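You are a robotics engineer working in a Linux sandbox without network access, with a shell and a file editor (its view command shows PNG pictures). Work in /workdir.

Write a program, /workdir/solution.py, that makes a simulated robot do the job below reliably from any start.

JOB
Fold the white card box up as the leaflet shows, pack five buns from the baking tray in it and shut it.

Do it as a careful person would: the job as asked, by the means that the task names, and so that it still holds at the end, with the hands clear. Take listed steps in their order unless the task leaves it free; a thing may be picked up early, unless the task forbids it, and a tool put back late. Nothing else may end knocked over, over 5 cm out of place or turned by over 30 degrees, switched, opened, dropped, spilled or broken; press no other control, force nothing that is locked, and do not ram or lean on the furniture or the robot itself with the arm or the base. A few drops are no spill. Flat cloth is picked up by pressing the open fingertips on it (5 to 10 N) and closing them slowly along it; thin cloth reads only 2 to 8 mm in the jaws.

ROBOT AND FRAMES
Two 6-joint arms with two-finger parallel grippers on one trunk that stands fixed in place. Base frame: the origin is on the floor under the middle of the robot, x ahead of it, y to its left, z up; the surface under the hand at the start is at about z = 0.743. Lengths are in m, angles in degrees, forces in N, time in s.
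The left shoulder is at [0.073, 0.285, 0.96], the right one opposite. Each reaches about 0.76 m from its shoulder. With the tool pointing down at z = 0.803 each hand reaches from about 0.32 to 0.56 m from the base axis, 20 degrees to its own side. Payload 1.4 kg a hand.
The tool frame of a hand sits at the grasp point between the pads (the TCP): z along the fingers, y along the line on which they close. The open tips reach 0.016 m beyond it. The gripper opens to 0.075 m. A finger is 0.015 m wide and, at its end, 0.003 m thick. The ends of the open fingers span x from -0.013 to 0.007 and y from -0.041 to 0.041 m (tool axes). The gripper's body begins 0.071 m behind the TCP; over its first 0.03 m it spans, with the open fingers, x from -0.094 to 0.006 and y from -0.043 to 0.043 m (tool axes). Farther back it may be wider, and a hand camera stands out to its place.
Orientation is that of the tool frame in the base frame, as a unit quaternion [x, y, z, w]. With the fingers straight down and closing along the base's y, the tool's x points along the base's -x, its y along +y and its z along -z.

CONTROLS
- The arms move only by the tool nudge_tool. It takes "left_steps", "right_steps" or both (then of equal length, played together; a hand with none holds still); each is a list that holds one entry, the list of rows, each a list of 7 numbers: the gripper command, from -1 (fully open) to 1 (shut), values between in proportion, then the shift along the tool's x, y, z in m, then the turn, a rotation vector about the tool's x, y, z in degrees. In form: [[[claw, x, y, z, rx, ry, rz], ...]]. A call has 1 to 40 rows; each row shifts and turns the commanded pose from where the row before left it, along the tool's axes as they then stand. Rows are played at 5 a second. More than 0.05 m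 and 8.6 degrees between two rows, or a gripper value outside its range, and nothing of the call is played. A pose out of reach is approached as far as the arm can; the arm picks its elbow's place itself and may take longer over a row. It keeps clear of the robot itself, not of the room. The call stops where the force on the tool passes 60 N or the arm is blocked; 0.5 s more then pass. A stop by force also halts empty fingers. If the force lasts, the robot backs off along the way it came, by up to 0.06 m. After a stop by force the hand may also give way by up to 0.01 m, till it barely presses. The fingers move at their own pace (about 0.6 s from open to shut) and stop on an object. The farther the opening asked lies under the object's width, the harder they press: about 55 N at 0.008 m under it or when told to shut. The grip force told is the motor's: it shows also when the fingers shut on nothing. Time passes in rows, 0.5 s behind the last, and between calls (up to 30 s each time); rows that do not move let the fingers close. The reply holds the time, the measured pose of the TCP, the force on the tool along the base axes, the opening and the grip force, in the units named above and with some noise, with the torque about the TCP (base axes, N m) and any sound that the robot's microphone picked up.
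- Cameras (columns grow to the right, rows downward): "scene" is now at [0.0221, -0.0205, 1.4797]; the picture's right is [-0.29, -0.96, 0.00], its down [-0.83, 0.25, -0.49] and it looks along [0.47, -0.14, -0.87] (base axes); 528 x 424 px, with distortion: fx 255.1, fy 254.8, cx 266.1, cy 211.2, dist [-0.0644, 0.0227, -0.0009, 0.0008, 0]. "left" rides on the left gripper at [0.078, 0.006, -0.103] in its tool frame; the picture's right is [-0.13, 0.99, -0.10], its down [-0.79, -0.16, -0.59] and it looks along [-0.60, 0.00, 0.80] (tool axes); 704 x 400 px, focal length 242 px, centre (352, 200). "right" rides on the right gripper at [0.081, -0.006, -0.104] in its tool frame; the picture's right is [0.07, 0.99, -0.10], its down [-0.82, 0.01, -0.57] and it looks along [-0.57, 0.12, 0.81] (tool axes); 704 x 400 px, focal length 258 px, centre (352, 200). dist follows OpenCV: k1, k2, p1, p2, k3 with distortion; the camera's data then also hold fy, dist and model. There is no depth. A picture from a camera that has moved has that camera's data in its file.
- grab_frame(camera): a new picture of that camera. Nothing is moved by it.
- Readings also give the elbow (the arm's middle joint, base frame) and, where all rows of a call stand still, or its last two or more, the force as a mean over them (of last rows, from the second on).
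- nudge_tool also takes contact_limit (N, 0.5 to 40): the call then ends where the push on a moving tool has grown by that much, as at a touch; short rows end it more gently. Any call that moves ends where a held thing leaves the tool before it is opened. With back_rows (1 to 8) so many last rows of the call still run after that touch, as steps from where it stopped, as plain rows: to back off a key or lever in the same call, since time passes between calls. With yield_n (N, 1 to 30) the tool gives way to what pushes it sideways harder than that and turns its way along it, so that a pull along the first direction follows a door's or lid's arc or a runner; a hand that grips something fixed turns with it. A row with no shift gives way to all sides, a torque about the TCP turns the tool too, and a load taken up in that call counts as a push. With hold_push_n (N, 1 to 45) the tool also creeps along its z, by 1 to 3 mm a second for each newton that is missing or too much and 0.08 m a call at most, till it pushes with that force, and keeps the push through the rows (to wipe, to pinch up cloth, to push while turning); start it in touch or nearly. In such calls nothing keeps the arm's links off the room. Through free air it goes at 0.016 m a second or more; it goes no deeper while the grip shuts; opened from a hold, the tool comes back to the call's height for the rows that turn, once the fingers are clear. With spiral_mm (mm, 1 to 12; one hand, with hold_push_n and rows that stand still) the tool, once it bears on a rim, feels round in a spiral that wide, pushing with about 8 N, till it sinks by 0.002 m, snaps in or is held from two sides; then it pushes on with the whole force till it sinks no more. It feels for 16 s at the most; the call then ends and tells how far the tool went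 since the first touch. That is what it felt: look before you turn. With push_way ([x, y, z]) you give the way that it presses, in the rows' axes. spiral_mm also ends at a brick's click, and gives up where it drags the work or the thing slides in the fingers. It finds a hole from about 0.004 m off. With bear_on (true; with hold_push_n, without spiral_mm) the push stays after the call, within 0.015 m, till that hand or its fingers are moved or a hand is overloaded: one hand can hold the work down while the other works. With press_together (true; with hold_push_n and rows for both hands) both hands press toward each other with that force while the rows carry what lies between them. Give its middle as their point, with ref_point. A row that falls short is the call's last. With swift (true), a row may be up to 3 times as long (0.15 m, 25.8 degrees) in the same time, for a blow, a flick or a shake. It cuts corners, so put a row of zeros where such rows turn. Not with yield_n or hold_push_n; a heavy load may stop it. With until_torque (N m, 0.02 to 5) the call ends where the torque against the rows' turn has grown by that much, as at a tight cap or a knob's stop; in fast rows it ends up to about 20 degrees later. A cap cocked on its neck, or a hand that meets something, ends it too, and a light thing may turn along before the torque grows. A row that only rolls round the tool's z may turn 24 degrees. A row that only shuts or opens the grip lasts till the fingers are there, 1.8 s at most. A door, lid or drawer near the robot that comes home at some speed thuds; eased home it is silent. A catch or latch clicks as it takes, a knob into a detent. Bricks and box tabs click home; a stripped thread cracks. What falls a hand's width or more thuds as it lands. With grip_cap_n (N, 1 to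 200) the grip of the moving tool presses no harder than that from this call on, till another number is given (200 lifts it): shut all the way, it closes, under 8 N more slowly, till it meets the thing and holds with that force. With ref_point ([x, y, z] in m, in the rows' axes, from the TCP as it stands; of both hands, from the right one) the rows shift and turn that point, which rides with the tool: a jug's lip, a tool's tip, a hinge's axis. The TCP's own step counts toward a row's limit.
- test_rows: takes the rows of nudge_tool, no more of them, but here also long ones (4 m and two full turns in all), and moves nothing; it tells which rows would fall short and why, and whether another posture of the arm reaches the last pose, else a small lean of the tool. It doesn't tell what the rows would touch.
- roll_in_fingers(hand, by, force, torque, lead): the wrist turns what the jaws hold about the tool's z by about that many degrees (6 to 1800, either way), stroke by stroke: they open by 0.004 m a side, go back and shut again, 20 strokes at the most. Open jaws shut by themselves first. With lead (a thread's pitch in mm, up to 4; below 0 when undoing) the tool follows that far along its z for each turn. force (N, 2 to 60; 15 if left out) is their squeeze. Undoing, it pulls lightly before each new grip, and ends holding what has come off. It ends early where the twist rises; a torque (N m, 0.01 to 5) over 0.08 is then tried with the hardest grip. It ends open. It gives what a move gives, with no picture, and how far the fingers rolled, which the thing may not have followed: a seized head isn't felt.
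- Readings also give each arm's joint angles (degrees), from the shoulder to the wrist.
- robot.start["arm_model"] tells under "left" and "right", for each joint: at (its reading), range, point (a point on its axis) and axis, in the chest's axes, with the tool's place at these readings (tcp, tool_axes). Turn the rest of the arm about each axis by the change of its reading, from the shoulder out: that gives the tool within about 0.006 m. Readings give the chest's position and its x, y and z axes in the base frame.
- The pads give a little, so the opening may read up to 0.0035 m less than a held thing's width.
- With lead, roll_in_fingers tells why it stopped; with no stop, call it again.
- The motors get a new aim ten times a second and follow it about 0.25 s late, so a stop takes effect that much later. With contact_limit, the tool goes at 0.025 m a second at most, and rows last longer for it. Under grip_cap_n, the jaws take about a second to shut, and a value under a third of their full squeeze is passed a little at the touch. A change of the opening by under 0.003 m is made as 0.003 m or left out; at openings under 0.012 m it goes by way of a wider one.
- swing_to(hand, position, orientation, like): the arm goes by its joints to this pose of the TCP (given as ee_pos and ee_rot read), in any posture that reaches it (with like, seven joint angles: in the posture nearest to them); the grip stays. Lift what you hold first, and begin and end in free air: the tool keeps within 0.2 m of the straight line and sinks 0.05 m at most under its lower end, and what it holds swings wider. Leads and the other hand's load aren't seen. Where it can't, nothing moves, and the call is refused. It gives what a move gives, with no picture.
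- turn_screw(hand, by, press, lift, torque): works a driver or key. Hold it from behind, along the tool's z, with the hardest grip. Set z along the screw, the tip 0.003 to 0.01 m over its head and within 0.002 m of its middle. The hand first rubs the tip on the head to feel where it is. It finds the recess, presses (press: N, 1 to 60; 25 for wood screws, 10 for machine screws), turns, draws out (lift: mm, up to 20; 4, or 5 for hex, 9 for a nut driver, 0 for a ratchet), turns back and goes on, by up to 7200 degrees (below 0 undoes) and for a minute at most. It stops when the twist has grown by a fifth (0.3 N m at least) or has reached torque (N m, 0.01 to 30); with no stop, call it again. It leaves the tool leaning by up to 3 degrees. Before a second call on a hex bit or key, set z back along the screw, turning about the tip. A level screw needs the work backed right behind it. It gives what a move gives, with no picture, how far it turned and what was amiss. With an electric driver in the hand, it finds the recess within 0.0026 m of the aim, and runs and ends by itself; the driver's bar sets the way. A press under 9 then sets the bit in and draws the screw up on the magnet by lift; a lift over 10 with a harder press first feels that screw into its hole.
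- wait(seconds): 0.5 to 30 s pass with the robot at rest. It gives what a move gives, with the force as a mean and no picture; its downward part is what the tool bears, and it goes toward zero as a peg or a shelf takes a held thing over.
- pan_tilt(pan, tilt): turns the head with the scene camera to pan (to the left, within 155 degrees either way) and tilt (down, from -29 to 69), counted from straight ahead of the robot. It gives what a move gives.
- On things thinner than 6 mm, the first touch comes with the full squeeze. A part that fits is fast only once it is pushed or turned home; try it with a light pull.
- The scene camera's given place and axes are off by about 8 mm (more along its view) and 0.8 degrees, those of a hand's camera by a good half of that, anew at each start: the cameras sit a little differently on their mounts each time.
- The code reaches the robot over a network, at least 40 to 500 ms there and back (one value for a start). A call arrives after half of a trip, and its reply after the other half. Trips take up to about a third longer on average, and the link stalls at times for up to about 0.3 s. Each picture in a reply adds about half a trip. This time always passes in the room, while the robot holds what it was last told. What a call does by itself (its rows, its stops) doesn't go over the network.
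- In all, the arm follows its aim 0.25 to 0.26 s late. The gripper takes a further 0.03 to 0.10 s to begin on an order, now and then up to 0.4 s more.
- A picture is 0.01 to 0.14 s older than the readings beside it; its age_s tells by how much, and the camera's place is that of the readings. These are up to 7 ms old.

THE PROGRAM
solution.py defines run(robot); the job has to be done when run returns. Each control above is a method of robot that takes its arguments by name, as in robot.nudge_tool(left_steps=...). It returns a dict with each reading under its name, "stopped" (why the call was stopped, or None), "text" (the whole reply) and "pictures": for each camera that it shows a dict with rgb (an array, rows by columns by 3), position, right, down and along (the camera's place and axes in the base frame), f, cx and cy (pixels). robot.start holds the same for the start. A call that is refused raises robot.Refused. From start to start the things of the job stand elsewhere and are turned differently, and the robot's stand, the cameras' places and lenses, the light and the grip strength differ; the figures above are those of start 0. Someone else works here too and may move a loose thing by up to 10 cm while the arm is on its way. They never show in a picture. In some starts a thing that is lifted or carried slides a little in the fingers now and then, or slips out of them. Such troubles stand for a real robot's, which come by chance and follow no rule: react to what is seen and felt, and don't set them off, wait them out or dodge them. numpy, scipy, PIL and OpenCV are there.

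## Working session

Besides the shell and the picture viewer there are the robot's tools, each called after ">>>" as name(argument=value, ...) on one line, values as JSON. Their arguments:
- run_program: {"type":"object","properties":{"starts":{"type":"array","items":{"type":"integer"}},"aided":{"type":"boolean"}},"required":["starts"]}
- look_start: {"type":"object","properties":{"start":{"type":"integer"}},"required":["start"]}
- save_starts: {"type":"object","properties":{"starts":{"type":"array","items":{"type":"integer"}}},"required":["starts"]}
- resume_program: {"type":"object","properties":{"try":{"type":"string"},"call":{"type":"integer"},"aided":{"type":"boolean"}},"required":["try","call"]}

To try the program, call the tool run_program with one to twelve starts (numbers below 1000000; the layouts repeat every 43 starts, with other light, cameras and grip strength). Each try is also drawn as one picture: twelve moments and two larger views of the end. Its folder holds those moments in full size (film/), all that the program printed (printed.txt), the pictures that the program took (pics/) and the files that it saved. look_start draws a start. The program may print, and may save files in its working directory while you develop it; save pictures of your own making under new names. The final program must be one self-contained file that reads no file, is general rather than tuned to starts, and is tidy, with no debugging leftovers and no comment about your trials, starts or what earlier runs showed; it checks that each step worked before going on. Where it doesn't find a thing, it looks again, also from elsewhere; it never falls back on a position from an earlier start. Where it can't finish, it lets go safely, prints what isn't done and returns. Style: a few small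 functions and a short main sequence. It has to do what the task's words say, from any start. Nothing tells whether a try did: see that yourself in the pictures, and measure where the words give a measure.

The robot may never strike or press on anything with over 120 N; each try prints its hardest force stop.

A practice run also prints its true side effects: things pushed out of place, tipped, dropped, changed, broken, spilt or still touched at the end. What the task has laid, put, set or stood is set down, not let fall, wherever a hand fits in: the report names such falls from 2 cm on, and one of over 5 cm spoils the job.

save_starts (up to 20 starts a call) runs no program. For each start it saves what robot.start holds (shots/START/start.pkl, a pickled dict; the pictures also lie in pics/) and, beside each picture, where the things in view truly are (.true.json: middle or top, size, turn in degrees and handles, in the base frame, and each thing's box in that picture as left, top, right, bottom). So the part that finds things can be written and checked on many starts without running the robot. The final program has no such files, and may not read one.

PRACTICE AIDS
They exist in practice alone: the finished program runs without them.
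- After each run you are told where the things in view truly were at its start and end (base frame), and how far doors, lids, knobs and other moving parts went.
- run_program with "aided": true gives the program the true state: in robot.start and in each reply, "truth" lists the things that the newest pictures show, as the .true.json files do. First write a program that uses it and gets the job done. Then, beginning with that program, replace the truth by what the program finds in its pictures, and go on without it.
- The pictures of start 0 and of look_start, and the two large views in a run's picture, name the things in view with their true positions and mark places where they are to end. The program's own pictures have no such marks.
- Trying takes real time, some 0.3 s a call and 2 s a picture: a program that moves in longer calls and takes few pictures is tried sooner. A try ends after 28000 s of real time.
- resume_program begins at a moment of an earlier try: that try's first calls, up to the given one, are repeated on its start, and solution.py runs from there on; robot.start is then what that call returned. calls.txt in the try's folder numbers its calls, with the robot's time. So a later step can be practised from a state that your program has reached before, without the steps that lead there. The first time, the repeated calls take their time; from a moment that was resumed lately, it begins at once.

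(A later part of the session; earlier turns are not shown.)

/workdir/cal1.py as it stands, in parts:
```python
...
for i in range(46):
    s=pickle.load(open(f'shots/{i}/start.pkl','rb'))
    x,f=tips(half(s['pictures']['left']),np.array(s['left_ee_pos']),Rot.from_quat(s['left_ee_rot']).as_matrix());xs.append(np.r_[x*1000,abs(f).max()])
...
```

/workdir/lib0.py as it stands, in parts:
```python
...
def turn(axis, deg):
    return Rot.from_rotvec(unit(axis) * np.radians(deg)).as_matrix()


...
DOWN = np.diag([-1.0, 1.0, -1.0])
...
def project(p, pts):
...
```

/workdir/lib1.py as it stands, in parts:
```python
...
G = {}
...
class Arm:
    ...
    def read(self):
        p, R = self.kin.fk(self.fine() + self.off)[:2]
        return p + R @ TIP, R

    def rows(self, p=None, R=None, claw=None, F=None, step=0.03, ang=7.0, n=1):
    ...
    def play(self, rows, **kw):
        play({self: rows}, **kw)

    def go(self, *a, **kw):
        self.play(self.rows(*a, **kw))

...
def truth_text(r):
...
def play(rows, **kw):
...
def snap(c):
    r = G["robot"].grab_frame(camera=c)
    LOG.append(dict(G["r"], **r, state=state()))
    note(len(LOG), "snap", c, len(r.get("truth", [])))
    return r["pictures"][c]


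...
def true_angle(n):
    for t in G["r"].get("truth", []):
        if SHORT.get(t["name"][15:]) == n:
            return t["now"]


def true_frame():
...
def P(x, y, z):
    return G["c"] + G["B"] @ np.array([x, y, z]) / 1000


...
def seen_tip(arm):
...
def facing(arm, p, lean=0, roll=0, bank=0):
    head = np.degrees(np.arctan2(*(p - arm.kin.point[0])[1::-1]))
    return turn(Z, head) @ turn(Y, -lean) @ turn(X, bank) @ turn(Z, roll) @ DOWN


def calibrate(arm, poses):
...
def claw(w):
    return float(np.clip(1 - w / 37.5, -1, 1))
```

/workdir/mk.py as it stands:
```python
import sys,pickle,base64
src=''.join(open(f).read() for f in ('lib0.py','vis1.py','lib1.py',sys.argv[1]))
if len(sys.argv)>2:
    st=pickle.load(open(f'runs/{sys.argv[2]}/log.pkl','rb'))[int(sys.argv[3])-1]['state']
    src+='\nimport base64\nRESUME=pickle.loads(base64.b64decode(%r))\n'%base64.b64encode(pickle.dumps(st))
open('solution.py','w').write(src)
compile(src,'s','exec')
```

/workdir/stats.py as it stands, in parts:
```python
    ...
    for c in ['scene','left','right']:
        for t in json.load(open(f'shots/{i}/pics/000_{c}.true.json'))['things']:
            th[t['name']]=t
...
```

>>> run_program(starts=[0,23], aided=true)

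```text
start 0: the program ran to its end; ended at 52 s after 39 calls; force stops 0; side effects: bun box is still touched; picture: runs/010_start0/film.png
truly, at the start (base frame, m): white card box middle [0.449, 0.038, 0.744], turned -4.0 degrees; bun middle [0.418, -0.237, 0.759], turned -158.0 degrees; white card box inside top [0.449, 0.04, 0.746], turned -4.0 degrees; bun middle [0.327, -0.416, 0.759], turned 102.0 degrees; bun middle [0.479, -0.296, 0.759], turned 156.0 degrees; bun middle [0.349, -0.343, 0.759], turned -112.0 degrees; bun middle [0.258, -0.351, 0.759], turned -38.0 degrees; baking tray middle [0.371, -0.322, 0.748], turned 125.0 degrees; white card box left side middle [0.333, 0.045, 0.744], turned to 0.0 degrees (shut 90.0, open 0.0); white card box left front ear middle [0.326, -0.077, 0.744], turned to -0.0 degrees (shut 90.0, open 0.0); white card box left back ear middle [0.341, 0.166, 0.744], turned to 0.0 degrees (shut 90.0, open 0.0); white card box front wall middle [0.442, -0.083, 0.744], turned to -0.0 degrees (shut 90.0, open 0.0); white card box wall top middle [0.44, -0.111, 0.744], turned to -0.0 degrees (shut 90.0, open 0.0); white card box inner wall middle [0.438, -0.138, 0.744], turned to 0.0 degrees (shut 90.0, open 0.0); white card box back wall middle [0.457, 0.159, 0.744], turned to -0.0 degrees (shut 90.0, open 0.0); white card box right side middle [0.565, 0.031, 0.744], turned to 0.0 degrees (shut 90.0, open 0.0)
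truly, at the end (base frame, m): white card box middle [0.493, 0.04, 0.744], turned -5.0 degrees; bun middle [0.418, -0.237, 0.759], turned -158.0 degrees; white card box inside top [0.493, 0.041, 0.746], turned -5.0 degrees; white card box left side middle [0.377, 0.049, 0.745], turned to 1.0 degrees (shut 90.0, open 0.0); white card box front wall middle [0.483, -0.081, 0.745], turned to 0.0 degrees (shut 90.0, open 0.0); white card box right side middle [0.609, 0.03, 0.745], turned to 0.0 degrees (shut 90.0, open 0.0); white card box right front ear middle [0.598, -0.092, 0.745], turned to 0.0 degrees (shut 90.0, open 0.0); white card box wall top middle [0.481, -0.109, 0.745], turned to 0.0 degrees (shut 90.0, open 0.0); white card box left back ear middle [0.388, 0.17, 0.745], turned to 0.0 degrees (shut 90.0, open 0.0); white card box back wall middle [0.504, 0.16, 0.744], turned to 0.0 degrees (shut 90.0, open 0.0); white card box inner wall middle [0.478, -0.136, 0.745], turned to 0.0 degrees (shut 90.0, open 0.0); white card box left front ear middle [0.367, -0.073, 0.745], turned to 0.0 degrees (shut 90.0, open 0.0); white card box right back ear middle [0.619, 0.15, 0.745], turned to 0.0 degrees (shut 90.0, open 0.0); white card box left lid wing middle [0.408, 0.288, 0.745], turned to 0.0 degrees (shut 90.0, open 0.0); white card box lid middle [0.513, 0.276, 0.744], turned to -0.0 degrees (shut 90.0, open 0.0); white card box right lid wing middle [0.619, 0.27, 0.745], turned to 0.0 degrees (shut 90.0, open 0.0)
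truly, parts that move: white card box left side turns from 90 (shut) to 0 (open) degrees: 0 at the start, 0 to 2 on the way, 1 at the end; white card box left front ear turns from 90 (shut) to 0 (open) degrees: -0 at the start, -0 to -0 on the way, 0 at the end; white card box left back ear turns from 90 (shut) to 0 (open) degrees: 0 at the start, 0 to 0 on the way, 0 at the end; white card box front wall turns from 90 (shut) to 0 (open) degrees: -0 at the start, -0 to -0 on the way, 0 at the end; white card box wall top turns from 90 (shut) to 0 (open) degrees: -0 at the start, -0 to -0 on the way, 0 at the end; white card box inner wall turns from 90 (shut) to 0 (open) degrees: 0 at the start, 0 to 0 on the way, 0 at the end; white card box back wall turns from 90 (shut) to 0 (open) degrees: -0 at the start, -0 to -0 on the way, 0 at the end; white card box right side turns from 90 (shut) to 0 (open) degrees: 0 at the start, 0 to 0 on the way, 0 at the end
B box [485, 36, 745] -1
A 20 4 box [485, 37, 744] -1 Ls 0
A 30 7 box [489, 39, 744] -3
A 10 7 box [493, 40, 744] -5 Ls 1

start 23: the program ran to its end; ended at 61 s after 40 calls; force stops 0; side effects: bun box is still touched; picture: runs/010_start23/film.png
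truly, at the start (base frame, m): white card box middle [0.41, 0.1, 0.749], turned 1.0 degrees; bun middle [0.345, -0.256, 0.765], turned -56.0 degrees; white card box inside top [0.41, 0.102, 0.751], turned 1.0 degrees; bun middle [0.512, -0.175, 0.765], turned 113.0 degrees; bun middle [0.336, -0.174, 0.765], turned -2.0 degrees; bun middle [0.427, -0.219, 0.765], turned 45.0 degrees; bun middle [0.527, -0.252, 0.765], turned 89.0 degrees; white card box left side middle [0.294, 0.099, 0.749], turned to 0.0 degrees (shut 90.0, open 0.0); white card box left front ear middle [0.295, -0.023, 0.749], turned to -0.0 degrees (shut 90.0, open 0.0); baking tray middle [0.438, -0.225, 0.753], turned -89.0 degrees; white card box front wall middle [0.411, -0.021, 0.749], turned to -0.0 degrees (shut 90.0, open 0.0); white card box wall top middle [0.411, -0.049, 0.749], turned to -0.0 degrees (shut 90.0, open 0.0); white card box left back ear middle [0.293, 0.22, 0.749], turned to 0.0 degrees (shut 90.0, open 0.0); white card box inner wall middle [0.412, -0.076, 0.749], turned to 0.0 degrees (shut 90.0, open 0.0); white card box back wall middle [0.409, 0.222, 0.749], turned to -0.0 degrees (shut 90.0, open 0.0); white card box right side middle [0.526, 0.101, 0.749], turned to 0.0 degrees (shut 90.0, open 0.0)
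truly, at the end (base frame, m): white card box middle [0.413, 0.101, 0.749], turned 1.0 degrees; bun middle [0.345, -0.256, 0.765], turned -56.0 degrees; white card box inside top [0.413, 0.102, 0.751], turned 1.0 degrees; bun middle [0.336, -0.174, 0.765], turned -2.0 degrees; bun middle [0.527, -0.252, 0.765], turned 89.0 degrees; white card box left side middle [0.297, 0.099, 0.749], turned to 0.2 degrees (shut 90.0, open 0.0); white card box front wall middle [0.414, -0.021, 0.749], turned to 0.0 degrees (shut 90.0, open 0.0); white card box right front ear middle [0.53, -0.021, 0.749], turned to 0.0 degrees (shut 90.0, open 0.0); white card box right side middle [0.529, 0.102, 0.749], turned to 0.0 degrees (shut 90.0, open 0.0); white card box wall top middle [0.414, -0.049, 0.749], turned to 0.0 degrees (shut 90.0, open 0.0); white card box left front ear middle [0.298, -0.023, 0.749], turned to 0.0 degrees (shut 90.0, open 0.0); white card box inner wall middle [0.415, -0.076, 0.749], turned to 0.0 degrees (shut 90.0, open 0.0); white card box left back ear middle [0.296, 0.22, 0.749], turned to 0.0 degrees (shut 90.0, open 0.0); white card box back wall middle [0.412, 0.222, 0.749], turned to -0.0 degrees (shut 90.0, open 0.0); white card box right back ear middle [0.528, 0.222, 0.749], turned to 0.0 degrees (shut 90.0, open 0.0); baking tray middle [0.438, -0.225, 0.753], turned -89.0 degrees
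truly, parts that move: white card box left side turns from 90 (shut) to 0 (open) degrees: 0 at the start, 0 to 0.8 on the way, 0.2 at the end; white card box left front ear turns from 90 (shut) to 0 (open) degrees: -0 at the start, -0 to -0 on the way, 0 at the end; white card box front wall turns from 90 (shut) to 0 (open) degrees: -0 at the start, -0 to -0 on the way, 0 at the end; white card box wall top turns from 90 (shut) to 0 (open) degrees: -0 at the start, -0 to -0 on the way, 0 at the end; white card box left back ear turns from 90 (shut) to 0 (open) degrees: 0 at the start, 0 to 0 on the way, 0 at the end; white card box inner wall turns from 90 (shut) to 0 (open) degrees: 0 at the start, 0 to 0 on the way, 0 at the end; white card box back wall turns from 90 (shut) to 0 (open) degrees: -0 at the start, -0 to -0 on the way, -0 at the end; white card box right side turns from 90 (shut) to 0 (open) degrees: 0 at the start, 0 to 0 on the way, 0 at the end
B box [412, 100, 749] 1
A 20 4 box [412, 100, 749] 0 Ls 1
A 30 7 box [412, 100, 749] 0 Ls 0
A 10 7 box [413, 101, 749] 1 Ls 0
```

```bash
cd /workdir; grep -hv snap runs/010_start0/notes.txt | tail -n +11; grep -hv snap runs/010_start23/notes.txt | tail -n +11
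```

```text
9 l at [-112.5   50.7   19.1] err [-0.5  0.7  0.3] F [ 0.1 -0.1 -0.2] w 66.0 | box [449, 38, 744] -4
fit 156 0.15 [ 1.1 -1.5 -0.4] [-0.1  0.1 -0. ]
11 l at [-113.3   50.2    0.4] err [-1.3  0.2 -1.4] F [-0.2 -0.3 -9.3] w 66.0 | box [449, 38, 744] -4
12 l at [-111.6   50.4    0.5] err [ 0.4  0.4 -1.4] F [-0.3 -0.4 -9.3] w 60.4 | box [449, 38, 744] -4
13 l at [-113.5   49.1    1.6] err [-1.1 -0.9  1.6] F [  0.8  -0.1 -11.7] w 57.1 | box [449, 38, 745] -4
14 l at [-114.4   49.1    5.4] err [-2.9 -0.9  9.8] F [  4.    0.4 -18.9] w 57.1 | box [449, 38, 745] -4
15 l at [-87.9  39.5  13.8] err [ 21.5 -10.5  24.3] F [  3.8  -0.6 -19.5] w 53.1 | box [484, 36, 745] -1
17 l at [-104.8   48.4   21.8] err [ 4.6 -1.6  2.3] F [-1.1 -0.5  0. ] w 74.9 | box [485, 36, 745] -1
18 r at [ 48.  -57.7  -0.9] err [-7.  -2.7 -7.9] F [  0.4  -0.4 -16.9] w 74.9 | box [485, 36, 744] -1
19 l at [-110.8   49.9   29.4] err [-0.1 -0.1  1.6] F [ 0.5 -0.2 -1.2] w 74.9 | box [485, 36, 744] -1
fit 160 0.15 [ 0.1 -2.2  0.7] [ 0.4  0.2 -0.3]
21 l at [-112.9   49.8   13.1] err [-2.2 -0.2  0.2] F [ 0.8  0.1 -1.9] w 74.9 | box [485, 36, 744] -1
22 l at [-105.1   48.1   13.6] err [ 0.7 -1.9  0.8] F [ 2.1  0.1 -1.9] w 74.9 | box [485, 36, 744] -1
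23 l at [-103.9   48.2   14. ] err [ 1.8 -1.8  1.2] F [ 3.8  0.2 -1.2] w 74.9 | box [485, 37, 744] -1
24 l at [-94.1  47.2  22.1] err [11.4 -2.8  0.5] F [0.5 0.1 2.6] w 74.9 | box [485, 37, 744] -1 Ls 0
25 l at [-85.7  44.1  37.3] err [15.9 -5.9  3.4] F [-0.4  0.1  1.1] w 74.9 | box [485, 37, 744] -1 Ls 0
26 l at [-113.8   50.4   31.4] err [-0.2  0.4 -2.4] F [-0.5 -0.1  1.4] w 74.9 | box [485, 37, 744] -1 Ls 0
fit 164 0.17 [ 0.5 -0.5 -1. ] [0.7 0.3 0.1]
28 l at [-114.7   51.6   18.7] err [-1.2  1.6 -0. ] F [ 1.   0.  -1.5] w 74.9 | box [485, 37, 744] -1 Ls 0
29 l at [-107.4   49.    19.7] err [ 1.1 -1.   1. ] F [ 1.7  0.3 -1.5] w 74.9 | box [485, 37, 744] -1 Ls 0
30 l at [-98.   47.   25.1] err [10.5 -3.   6.3] F [ 4.9 -0.2 -0.8] w 74.9 | box [489, 39, 744] -3
31 l at [-78.5  39.3  43.4] err [ 29.8 -10.7  16. ] F [-1.1  0.1  1.7] w 74.9 | box [489, 39, 744] -3
32 l at [-83.2  43.6  48.7] err [21.2 -6.4  8.8] F [-0.7 -0.1  0.6] w 74.9 | box [489, 39, 744] -3
33 l at [-109.2   49.7   22.4] err [-0.2 -0.3  0.9] F [ 0.1  0.1 -0.5] w 74.9 | box [489, 39, 744] -3
fit 174 0.17 [-0.1 -1.6 -0.6] [ 0.2  0.1 -0.2]
35 l at [-110.5   49.6    6.1] err [-1.4 -0.4 -0.4] F [ 0.  0. -1.] w 74.9 | box [489, 39, 744] -3
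36 l at [-103.4   49.5    6.4] err [ 0.7 -0.5 -0.1] F [ 1.9 -0.2 -1.5] w 74.9 | box [489, 39, 744] -3
37 l at [-97.5  51.8   7.9] err [6.6 1.8 1.4] F [ 5.6 -0.8 -0.6] w 74.9 | box [492, 39, 744] -4 Ls 0
38 l at [-96.5  53.   10.2] err [ 7.3  3.  -5. ] F [ 4. -1.  3.] w 74.9 | box [493, 39, 744] -5 Ls 2
39 l at [-66.5  40.   34.6] err [ 33.4 -10.    7. ] F [0.6 0.4 0.5] w 74.9 | box [493, 40, 744] -5 Ls 1
9 l at [-110.7   50.4   20.1] err [1.3 0.4 1.3] F [ 0.1 -0.1 -1. ] w 66.1 | box [410, 100, 749] 1
fit 146 0.19 [ 1.2 -0.8 -0.4] [-0.1 -0.1 -0.1]
11 l at [-113.4   50.1    0.7] err [-1.4  0.1 -1.1] F [-0.2 -0.1 -9. ] w 65.7 | box [410, 100, 749] 1
12 l at [-111.7   50.4    1. ] err [ 0.3  0.4 -0.9] F [-0.4 -0.2 -9. ] w 60.8 | box [409, 100, 749] 0
13 l at [-113.6   49.3    1.4] err [-1.2 -0.7  1.4] F [  0.6   0.1 -11.8] w 56.6 | box [410, 100, 749] 0
14 l at [-114.7   49.4    5.6] err [-3.1 -0.6  9.9] F [  5.5   0.9 -23.7] w 56.2 | box [410, 100, 749] 0
15 l at [-118.3   50.5    9.6] err [-9.   0.5 20.1] F [ 25.3   3.6 -47.1] w 52.4 | box [412, 100, 749] 1
17 l at [-107.4   49.    21.2] err [ 2.  -1.   1.7] F [-0.  -0.5 -1.2] w 74.5 | box [412, 100, 749] 1
18 r at [ 48.  -58.7   3.8] err [-7.  -3.7 -3.2] F [  0.2   0.5 -18.8] w 74.9 | box [412, 100, 749] 1 Ls 0
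19 l at [-111.8   50.9   25.9] err [-1.   0.9 -1.9] F [-1.  -0.3  1.9] w 74.5 | box [412, 100, 749] 1 Ls 0
fit 113 0.2 [  0.9 -24.7  -0.8] [ 0.2  0.2 -0.4]
21 l at [-113.    48.8   12.9] err [-2.2 -1.2  0.1] F [ 1.3  0.1 -3.2] w 74.5 | box [412, 100, 749] 1 Ls 0
22 l at [-104.6   47.2   14.4] err [ 1.2 -2.8  1.5] F [ 2.8  0.5 -3.2] w 74.9 | box [412, 100, 749] 1
23 l at [-103.7   47.6   14. ] err [ 2.1 -2.4  1.1] F [ 4.1  0.4 -1.4] w 74.9 | box [412, 100, 749] 0
24 l at [-94.1  42.8  25.9] err [11.4 -7.2  4.4] F [1.6 0.4 0.3] w 74.5 | box [412, 100, 749] 0 Ls 1
25 l at [-86.1  41.3  40.1] err [15.5 -8.7  6.2] F [ 0.4  0.2 -0.4] w 74.5 | box [412, 100, 749] 0 Ls 1
26 l at [-112.1   50.1   34.7] err [1.4 0.1 0.9] F [0.1 0.1 0.2] w 74.5 | box [412, 100, 749] 0 Ls 1
fit 158 0.2 [ 1.7 -0.2 -2.3] [ 0.5 -0.1 -0.3]
28 l at [-115.2   51.1   18. ] err [-1.7  1.1 -0.8] F [ 0.7 -0.  -1.3] w 74.5 | box [412, 100, 749] 0 Ls 1
29 l at [-113.5   52.4   18. ] err [-5.   2.4 -0.7] F [ 4.6  0.3 -4.3] w 74.9 | box [412, 100, 749] 0 Ls 1
30 l at [-82.3  37.   35.7] err [ 26.2 -13.   17. ] F [ 1.4 -0.  -0.7] w 74.5 | box [412, 100, 749] 0 Ls 0
31 l at [-83.1  36.9  43.3] err [ 25.2 -13.1  15.8] F [ 0.4  0.1 -0.2] w 74.5 | box [412, 100, 749] 0 Ls 0
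32 l at [-85.2  40.3  48.6] err [19.1 -9.7  8.7] F [-0.9 -0.1  1.3] w 74.5 | box [412, 100, 749] 0 Ls 0
33 l at [-110.5   49.8   22.7] err [-1.5 -0.2  1.2] F [ 0.1  0.2 -1.2] w 74.5 | box [412, 100, 749] 0 Ls 0
fit 34 0.3 [ 87.  198.5  67. ] [ 1.4 38.2 -0. ]
35 l at [-46.  194.9  77.6] err [ 63.1 144.9  71.1] F [-17.6 -20.   -9.5] w 73.3 | box [412, 100, 749] 0 Ls 0
36 l at [-56.6 185.   75.7] err [ 52.5 135.   69.2] F [-14.  -18.7 -17.4] w 73.3 | box [412, 100, 749] 0 Ls 0
37 l at [-55.6 185.1  75.9] err [ 48.5 135.1  69.4] F [-11.1 -17.9 -19. ] w 73.7 | box [412, 100, 749] 0 Ls 0
38 l at [-54.  185.4  76.3] err [ 50.  135.4  69.8] F [ -5.4 -17.7 -19.1] w 74.5 | box [412, 100, 749] 0 Ls 0
39 l at [-53.3 183.5  82.4] err [ 50.5 133.5  67.2] F [ -6.  -18.2 -19.3] w 74.5 | box [413, 101, 749] 1 Ls 0
40 l at [-55.4 180.   87.7] err [ 44.5 130.   60.1] F [ -5.5 -17.6 -20. ] w 74.5 | box [413, 101, 749] 1 Ls 0
```

```bash
cd /workdir && python3 - <<'E'
from lib0 import *
import json
ims=[]
for i in range(43):
    s=pickle.load(open(f'shots/{i}/start.pkl','rb'));p=s['pictures']['scene']
    b=[t for c in('scene','left') for t in json.load(open(f'shots/{i}/pics/000_{c}.true.json'))['things'] if t['name']=='white card box'][0]
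    u,v=np.meshgrid(np.arange(0.75,-0.55,-0.005),np.arange(0.9,0.05,-0.005))
    uv=project(p,np.c_[v.ravel(),u.ravel(),0*u.ravel()+b['centre'][2]]).reshape(*u.shape,2).astype(np.float32)
    im=cv2.remap(p['rgb'][...,::-1].copy(),uv,None,cv2.INTER_LINEAR)
    cv2.putText(im,str(i),(2,14),0,0.5,(0,255,0),2)
    im[20::40,::4]=(0,255,0);im[::4,30::40]=(0,255,0)
    ims.append(im)
cv2.imwrite('v/a.png',np.vstack([np.hstack(ims[i:i+6]) for i in range(0,42,6)]))
E
```

```text
(no output)
```

View /workdir/v/a.png

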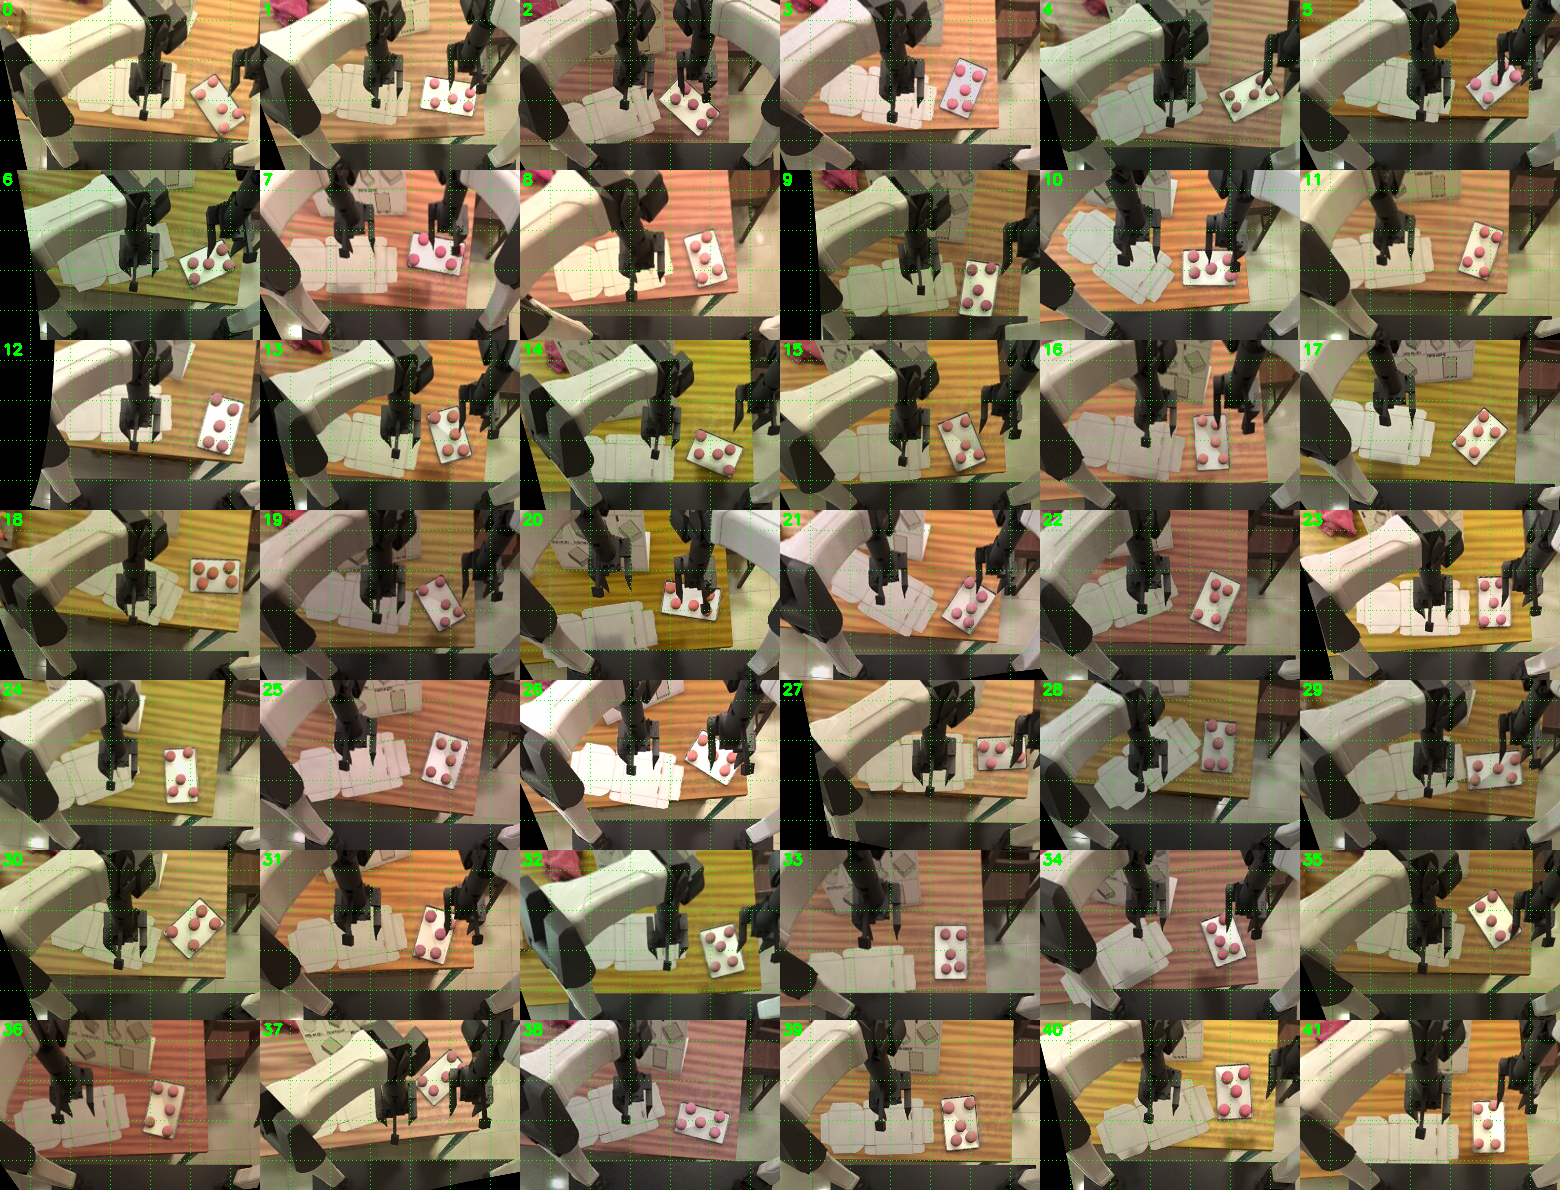

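```bash
cd /workdir && cat > e5.py <<'E'


def main(robot):
    L, R = Arm(robot, "left"), Arm(robot, "right")
    B, c = true_frame()
    edge = c[1] > 0.14
    Rl = lambda lean: G["B"] @ turn(Y, -lean) @ turn(Z, -90) @ DOWN
    y = -55 if edge else 50
    if edge:
        R.go(R.p - 0.15 * Y)
    calibrate(L, [(P(-30, 60, 80), facing(L, c, 10)), (P(-110, y + 40, 80), Rl(0))])
    def about(finger, w, x, z, lean, F, **kw):
        Rt = Rl(lean)
        return L.rows(P(x, y, z) - Rt @ [0, finger * w / 2000, 0], Rt, claw(w), F=G["B"] @ F, **kw)
    if edge:
        L.play(about(1, 66, -79, 3, 0, [0, 0, 0], step=0.015) + L.rows(F=-4 * Z))
        L.play(about(1, 66, -104, 3, 0, [-1, 0, -4], step=0.005))
        L.play(L.rows(F=0) + L.rows(L.p + 0.03 * Z))
        true_frame()
        L.play(about(1, 62, -84, 40, 30, [0, 0, 0]) + about(1, 62, -84, 3, 30, [0, 0, 0], step=0.01) + L.rows(F=-5 * Z))
        for w in (50, 40, 30, 20, 10):
            L.play(about(1, w, -84, 3, 30, [0, 0, -5], n=2))
        snap("left")
        L.play(about(1, 10, -84, 3, 0, [0, 0, -2], n=2))
    else:
        L.play(about(1, 66, -79, 20, 2, [0, 0, 0]) + L.rows(n=2))
        t, _ = seen_tip(L)
        G["c"] = G["c"] + L.read()[0] - t
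        L.play(about(1, 66, -79, 3, 2, [0, 0, 0], step=0.008) + L.rows(F=-15 * Z))
        L.play(about(1, 60, -82, 2, 2, [0, 0, -15], n=3))
        for w, lean in ((56, 0), (56, -3), (56, -6), (53, -12), (53, -20)):
            L.play(about(1, w, -84, 2, lean, [0, 0, -15], n=2))
        snap("left")
        L.play(L.rows(F=0, claw=-1, n=3) + L.rows(L.p + 0.03 * Z))
        print("B", truth_text(G["r"]))
        true_frame()
        if true_angle("Ls") < 6:
            return
        L.play(about(1, 75, -78, 20, 2, [0, 0, 0]) + about(1, 75, -78, 3, 2, [0, 0, -10]))
        L.play(about(1, 60, -82, 3, 0, [0, 0, -10]))
        L.play(about(1, 50, -84, 3, -20, [0, 0, -10]))
        L.play(about(1, 10, -84, 3, -20, [0, 0, -10], n=3))
    def grip(a, w, n=1):
        u = np.array([-np.cos(np.radians(a)), 0, np.sin(np.radians(a))])
        return L.rows(P(*(np.array([-91.5, 40, 1.5]) + 20 * u)), Rl(90 - a), claw(w), F=0, n=n)
    L.play(L.rows(claw=-1, F=0, n=3) + L.rows(L.p + 0.015 * Z))
    true_frame()
    L.play(grip(90, 75, 4))
    for a in (90, 105, 120):
        L.play(grip(90, 0, 5) + grip(a, 0), grip_cap_n=20)
        print(a, truth_text(G["r"]), end=" -> ")
        L.play(grip(a, 75, 4) + grip(90, 75))
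        print(truth_text(G["r"]))
        true_frame()
    snap("left")
    L.go(n=25)
    L.go(P(-91, 40, 90))
E
python3 mk.py e5.py
```

```text
(no output)
```

>>> run_program(starts=[23,26], aided=true)

```text
start 23: the program ran to its end; ended at 62 s after 30 calls; force stops 0; side effects: none; picture: runs/011_start23/film.png
truly, at the start (base frame, m): white card box middle [0.41, 0.1, 0.749], turned 1.0 degrees; bun middle [0.345, -0.256, 0.765], turned -56.0 degrees; white card box inside top [0.41, 0.102, 0.751], turned 1.0 degrees; bun middle [0.512, -0.175, 0.765], turned 113.0 degrees; bun middle [0.336, -0.174, 0.765], turned -2.0 degrees; bun middle [0.427, -0.219, 0.765], turned 45.0 degrees; bun middle [0.527, -0.252, 0.765], turned 89.0 degrees; white card box left side middle [0.294, 0.099, 0.749], turned to 0.0 degrees (shut 90.0, open 0.0); white card box left front ear middle [0.295, -0.023, 0.749], turned to -0.0 degrees (shut 90.0, open 0.0); baking tray middle [0.438, -0.225, 0.753], turned -89.0 degrees; white card box front wall middle [0.411, -0.021, 0.749], turned to -0.0 degrees (shut 90.0, open 0.0); white card box wall top middle [0.411, -0.049, 0.749], turned to -0.0 degrees (shut 90.0, open 0.0); white card box left back ear middle [0.293, 0.22, 0.749], turned to 0.0 degrees (shut 90.0, open 0.0); white card box inner wall middle [0.412, -0.076, 0.749], turned to 0.0 degrees (shut 90.0, open 0.0); white card box back wall middle [0.409, 0.222, 0.749], turned to -0.0 degrees (shut 90.0, open 0.0); white card box right side middle [0.526, 0.101, 0.749], turned to 0.0 degrees (shut 90.0, open 0.0)
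truly, at the end (base frame, m): white card box middle [0.445, 0.105, 0.749], turned 1.0 degrees; bun middle [0.345, -0.256, 0.765], turned -56.0 degrees; white card box inside top [0.445, 0.106, 0.751], turned 1.0 degrees; bun middle [0.512, -0.175, 0.765], turned 113.0 degrees; bun middle [0.336, -0.174, 0.765], turned -2.0 degrees; bun middle [0.427, -0.219, 0.765], turned 45.0 degrees; bun middle [0.527, -0.252, 0.765], turned 89.0 degrees; white card box left side middle [0.329, 0.102, 0.753], turned to 8.2 degrees (shut 90.0, open 0.0); white card box left back ear middle [0.326, 0.223, 0.753], turned to 0.1 degrees (shut 90.0, open 0.0); white card box back wall middle [0.442, 0.226, 0.749], turned to 0.0 degrees (shut 90.0, open 0.0); white card box left front ear middle [0.332, -0.02, 0.753], turned to 0.0 degrees (shut 90.0, open 0.0); white card box front wall middle [0.448, -0.017, 0.749], turned to 0.3 degrees (shut 90.0, open 0.0); white card box left lid wing middle [0.333, 0.343, 0.749], turned to 0.3 degrees (shut 90.0, open 0.0); white card box wall top middle [0.449, -0.044, 0.75], turned to -0.0 degrees (shut 90.0, open 0.0); white card box right side middle [0.561, 0.108, 0.749], turned to 0.4 degrees (shut 90.0, open 0.0); white card box lid middle [0.439, 0.342, 0.749], turned to -0.0 degrees (shut 90.0, open 0.0)
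truly, parts that move: white card box left side turns from 90 (shut) to 0 (open) degrees: 0 at the start, 0 to 32.1 on the way, 8.2 at the end; white card box left front ear turns from 90 (shut) to 0 (open) degrees: -0 at the start, -0 to -0 on the way, 0 at the end; white card box front wall turns from 90 (shut) to 0 (open) degrees: -0 at the start, -0 to 0.3 on the way, 0.3 at the end; white card box wall top turns from 90 (shut) to 0 (open) degrees: -0 at the start, -0 to -0 on the way, -0 at the end; white card box left back ear turns from 90 (shut) to 0 (open) degrees: 0 at the start, 0 to 0.1 on the way, 0.1 at the end; white card box inner wall turns from 90 (shut) to 0 (open) degrees: 0 at the start, 0 to 0 on the way, 0 at the end; white card box back wall turns from 90 (shut) to 0 (open) degrees: -0 at the start, -0 to -0 on the way, 0 at the end; white card box right side turns from 90 (shut) to 0 (open) degrees: 0 at the start, 0 to 0.4 on the way, 0.4 at the end
B box [413, 99, 749] 1 Ls 6 Rs 0
90 box [443, 104, 749] 1 Ls 8 LB 0 fw 0 Lw 0 Rs 0 -> box [443, 104, 749] 1 Ls 8 LB 0 fw 0 Lw 0 Rs 0
105 box [443, 104, 749] 1 Ls 8 LB 0 fw 0 Rs 0 Lw 0 -> box [443, 104, 749] 1 Ls 8 LB 0 fw 0 Lw 0 Rs 0
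120 box [443, 104, 749] 1 Ls 8 LB 0 fw 0 Rs 0 Lw 0 -> box [445, 105, 749] 1 Ls 8 LB 0 fw 0 Lw 0 Rs 0

start 26: the program ran to its end; ended at 61 s after 27 calls; force stops 0; side effects: none; picture: runs/011_start26/film.png
truly, at the start (base frame, m): white card box middle [0.402, 0.148, 0.745], turned -10.0 degrees; bun middle [0.488, -0.3, 0.761], turned 100.0 degrees; white card box inside top [0.403, 0.15, 0.747], turned -10.0 degrees; bun middle [0.498, -0.207, 0.761], turned 13.0 degrees; bun middle [0.575, -0.156, 0.761], turned -170.0 degrees; bun middle [0.425, -0.265, 0.761], turned -32.0 degrees; bun middle [0.501, -0.104, 0.761], turned 18.0 degrees; white card box left side middle [0.288, 0.168, 0.745], turned to -0.0 degrees (shut 90.0, open 0.0); white card box left front ear middle [0.267, 0.047, 0.745], turned to -0.0 degrees (shut 90.0, open 0.0); white card box front wall middle [0.382, 0.028, 0.745], turned to -0.0 degrees (shut 90.0, open 0.0); white card box wall top middle [0.377, 0.001, 0.745], turned to -0.0 degrees (shut 90.0, open 0.0); white card box inner wall middle [0.372, -0.026, 0.745], turned to 0.0 degrees (shut 90.0, open 0.0); white card box left back ear middle [0.309, 0.287, 0.745], turned to 0.0 degrees (shut 90.0, open 0.0); white card box back wall middle [0.423, 0.267, 0.745], turned to -0.0 degrees (shut 90.0, open 0.0); white card box right side middle [0.517, 0.128, 0.745], turned to 0.0 degrees (shut 90.0, open 0.0); white card box right front ear middle [0.496, 0.007, 0.745], turned to -0.0 degrees (shut 90.0, open 0.0)
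truly, at the end (base frame, m): white card box middle [0.388, 0.146, 0.745], turned -12.0 degrees; bun middle [0.488, -0.3, 0.761], turned 100.0 degrees; white card box inside top [0.389, 0.148, 0.747], turned -12.0 degrees; bun middle [0.498, -0.207, 0.761], turned 13.0 degrees; bun middle [0.575, -0.156, 0.761], turned -170.0 degrees; bun middle [0.425, -0.265, 0.761], turned -32.0 degrees; bun middle [0.501, -0.104, 0.761], turned 18.0 degrees; white card box left side middle [0.275, 0.17, 0.745], turned to 0.0 degrees (shut 90.0, open 0.0); white card box left back ear middle [0.3, 0.288, 0.745], turned to 0.0 degrees (shut 90.0, open 0.0); white card box back wall middle [0.413, 0.265, 0.745], turned to -0.0 degrees (shut 90.0, open 0.0); white card box left front ear middle [0.249, 0.051, 0.745], turned to 0.0 degrees (shut 90.0, open 0.0); white card box front wall middle [0.363, 0.028, 0.745], turned to 0.0 degrees (shut 90.0, open 0.0); white card box right side middle [0.502, 0.122, 0.745], turned to -0.0 degrees (shut 90.0, open 0.0); white card box wall top middle [0.357, 0.0, 0.745], turned to -0.0 degrees (shut 90.0, open 0.0); white card box right back ear middle [0.527, 0.24, 0.745], turned to 0.0 degrees (shut 90.0, open 0.0); white card box left lid wing middle [0.334, 0.404, 0.745], turned to 0.0 degrees (shut 90.0, open 0.0)
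truly, parts that move: white card box left side turns from 90 (shut) to 0 (open) degrees: -0 at the start, -0 to -0 on the way, 0 at the end; white card box left front ear turns from 90 (shut) to 0 (open) degrees: -0 at the start, -0 to -0 on the way, 0 at the end; white card box front wall turns from 90 (shut) to 0 (open) degrees: -0 at the start, -0 to -0 on the way, 0 at the end; white card box wall top turns from 90 (shut) to 0 (open) degrees: -0 at the start, -0 to -0 on the way, -0 at the end; white card box inner wall turns from 90 (shut) to 0 (open) degrees: 0 at the start, 0 to 0 on the way, -0 at the end; white card box left back ear turns from 90 (shut) to 0 (open) degrees: 0 at the start, 0 to 0 on the way, 0 at the end; white card box back wall turns from 90 (shut) to 0 (open) degrees: -0 at the start, -0 to -0 on the way, -0 at the end; white card box right side turns from 90 (shut) to 0 (open) degrees: 0 at the start, 0 to 0 on the way, -0 at the end
90 box [388, 146, 745] -12 -> box [388, 146, 745] -12
105 box [388, 146, 745] -12 -> box [388, 146, 745] -12
120 box [388, 146, 745] -12 -> box [388, 146, 745] -12
```

```bash
cd /workdir; grep -hv snap runs/011_start23/notes.txt | tail -n +6; grep -hv snap runs/011_start26/notes.txt | tail -n +7
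```

```text
5 l at [-110.4   50.9   19.7] err [1.6 0.9 0.8] F [-0.2  0.  -0.2] w 66.1 | box [410, 100, 749] 1
fit 156 0.25 [ 1.2 -0.8 -0.3] [ 0.  -0.1 -0. ]
7 l at [-111.8   51.     0.2] err [ 0.2  1.  -1.6] F [ -0.5  -0.5 -13.5] w 65.7 | box [410, 100, 749] 1
8 l at [-111.    50.     0.7] err [ 1.  -0.  -0.2] F [ -0.4  -0.4 -14.7] w 61.6 | box [409, 100, 749] 1
9 l at [-111.2   50.7    1.1] err [ 0.8  0.7 -0.9] F [ -0.9  -0.7 -14. ] w 59.3 | box [410, 100, 749] 1 Ls 2
10 l at [-111.1   50.8    2.5] err [ 0.9  0.8 -0.9] F [ -0.6  -0.8 -14.3] w 59.3 | box [410, 100, 749] 1 Ls 6
11 l at [-110.5   50.9    4.1] err [ 1.3  0.9 -0.8] F [ -0.7  -0.8 -14.2] w 58.9 | box [410, 100, 749] 1 Ls 9
12 l at [-109.9   50.6    6.6] err [ 0.   0.6 -0.9] F [ -0.6  -0.8 -14.3] w 54.3 | box [412, 99, 749] 1 Ls 15 Rs 0
13 l at [-108.4   50.7   10.1] err [ 0.5  0.7 -1. ] F [ -0.6  -0.7 -14.1] w 53.6 | box [412, 99, 749] 1 Ls 24 Rs 0
15 l at [-111.2   48.    38.7] err [-2.3 -2.  -2.3] F [0.6 0.2 1.3] w 74.5 | box [413, 99, 749] 1 Ls 6 Rs 0
16 l at [-120.    50.2    1.7] err [-4.5  0.2  0. ] F [  0.5   0.2 -10.6] w 74.5 | box [413, 99, 749] 1 Ls 6 Rs 0
17 l at [-115.3   49.9    2.5] err [-3.3 -0.1 -0.5] F [-0.  -0.1 -9.9] w 60.4 | box [411, 99, 749] 1 Ls 6 Rs 0
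18 l at [-112.1   50.5   10.9] err [-4.6  0.5 -0.6] F [ 0.  -0.4 -8.9] w 51.3 | box [413, 99, 749] 1 Ls 27 fw 0 Rs 0
19 l at [-112.6   51.5   18.5] err [-23.9   1.5  13.8] F [  1.    0.6 -14.6] w 22.0 | box [423, 98, 749] 0 Ls 32 fw 0 Rs 0
20 l at [-96.3  50.2  18.6] err [-7.6  0.2 -1.1] F [1.4 0.1 0.8] w 74.9 | box [443, 104, 749] 1 Ls 8 LB 0 Lw 0 fw 0 Rs 0
21 l at [-92.9  40.7  20.6] err [-1.4  0.7 -0.9] F [0.1 0.  0.5] w 74.9 | box [443, 104, 749] 1 Ls 8 LB 0 fw 0 Lw 0 Rs 0
22 l at [-92.4  40.3  21.8] err [-0.9  0.3  0.3] F [ 0.2  0.  -0.3] w 0.0 | box [443, 104, 749] 1 Ls 8 LB 0 fw 0 Lw 0 Rs 0
23 l at [-92.4  40.1  21.8] err [-0.9  0.1  0.3] F [ 0.2  0.  -0.3] w 74.9 | box [443, 104, 749] 1 Ls 8 LB 0 fw 0 Lw 0 Rs 0
24 l at [-86.6  40.   21.3] err [-0.2  0.   0.4] F [-0.1  0.1 -0. ] w 0.0 | box [443, 104, 749] 1 Ls 8 LB 0 fw 0 Rs 0 Lw 0
25 l at [-92.8  40.4  19.1] err [-1.3  0.4 -2.4] F [-0.  -0.1  1.4] w 74.9 | box [443, 104, 749] 1 Ls 8 LB 0 fw 0 Lw 0 Rs 0
26 l at [-82.1  38.7  19.7] err [-0.6 -1.3  0.9] F [-0.3  0.  -0.1] w 0.0 | box [443, 104, 749] 1 Ls 8 LB 0 fw 0 Rs 0 Lw 0
27 l at [-91.8  39.8  19.5] err [-0.3 -0.2 -2. ] F [ 0.2 -0.1  0.9] w 74.9 | box [445, 105, 749] 1 Ls 8 LB 0 fw 0 Lw 0 Rs 0
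29 l at [-94.2  38.8  19.3] err [-0.6 -0.  -2.2] F [ 0.1 -0.1  1.1] w 74.9 | box [445, 105, 749] 1 Ls 8 LB 0 fw 0 Lw 0 Rs 0
30 l at [-94.5  40.9  86.4] err [-3.5  0.9 -3.6] F [-0.1 -0.1  2. ] w 74.9 | box [445, 105, 749] 1 Ls 8 LB 0 fw 0 Lw 0 Rs 0
6 l at [-113.8  -55.2    2.1] err [-1.8 -0.2 -0.9] F [ 0.2  0.1 -3.4] w 66.0 | box [402, 148, 745] -10
7 l at [-134.6  -56.8    1.9] err [ 2.4 -1.8 -1.1] F [-1.4  0.  -2.8] w 66.0 | box [389, 146, 745] -12
8 l at [-137.6  -52.8   31.2] err [-0.6  2.2 -1.8] F [-0.3 -0.5  1.6] w 66.0 | box [388, 146, 745] -12
9 l at [-115.5  -53.9   27.4] err [-4.6  1.1 39.9] F [ 45.5   8.7 -80.7] w 62.0 | box [388, 146, 745] -12 left hand out of reach, approached as far as the arm can: row 4 (row 4: the arm would meet the robot's body; short by 0.002 m and 6.0 degrees)
10 l at [-111.1  -54.    29.5] err [-5.4  1.  39. ] F [ 44.5   8.4 -77.3] w 50.0 | box [388, 146, 745] -12
11 l at [-106.   -54.7   31.9] err [-4.7  0.3 38.9] F [ 43.6   8.1 -74.8] w 40.0 | box [388, 146, 745] -12
12 l at [-102.7  -53.7   32.4] err [-5.7  1.3 36.9] F [ 42.    7.8 -71. ] w 30.0 | box [388, 146, 745] -12
13 l at [-97.7 -53.7  35. ] err [-5.   1.3 37. ] F [ 41.1   7.7 -69.3] w 20.0 | box [388, 146, 745] -12
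14 l at [-93.5 -54.5  37. ] err [-5.2  0.5 36.5] F [ 40.3   7.4 -66.9] w 10.0 | box [388, 146, 745] -12
16 l at [-79.7 -58.7  45.8] err [ 9.3 -3.7 42.8] F [  7.6   3.2 -36.8] w 10.0 | box [388, 146, 745] -12
17 l at [-78.  -58.7  59.7] err [11.  -3.7 41.7] F [  7.8   3.  -33.6] w 74.7 | box [388, 146, 745] -12
18 l at [-80.1  37.2  63.7] err [11.4 -2.8 42.2] F [  7.9   6.8 -41.5] w 74.7 | box [388, 146, 745] -12
19 l at [-79.4  38.1  64.3] err [12.1 -1.9 42.8] F [  7.9   6.9 -41.8] w 0.0 | box [388, 146, 745] -12
20 l at [-79.4  37.9  64.3] err [12.1 -2.1 42.8] F [  7.9   6.9 -41.8] w 74.5 | box [388, 146, 745] -12
21 l at [-74.   37.2  64.7] err [12.3 -2.8 43.9] F [ -0.4   5.3 -32.7] w 0.0 | box [388, 146, 745] -12
22 l at [-78.9  36.   64.5] err [12.6 -4.  43. ] F [  8.    7.  -42.3] w 75.0 | box [388, 146, 745] -12
23 l at [-69.7  37.3  62.5] err [11.8 -2.7 43.7] F [ -5.6   4.4 -26.1] w 0.0 | box [388, 146, 745] -12
24 l at [-78.4  36.9  64.9] err [13.1 -3.1 43.4] F [  8.    6.9 -42.2] w 74.5 | box [388, 146, 745] -12
26 l at [-78.7  36.9  64.8] err [12.8 -3.1 43.3] F [  8.    6.9 -42.2] w 74.5 | box [388, 146, 745] -12
27 l at [-71.   37.3 130. ] err [20.  -2.7 40. ] F [  7.5   5.4 -32.8] w 74.5 | box [388, 146, 745] -12
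```

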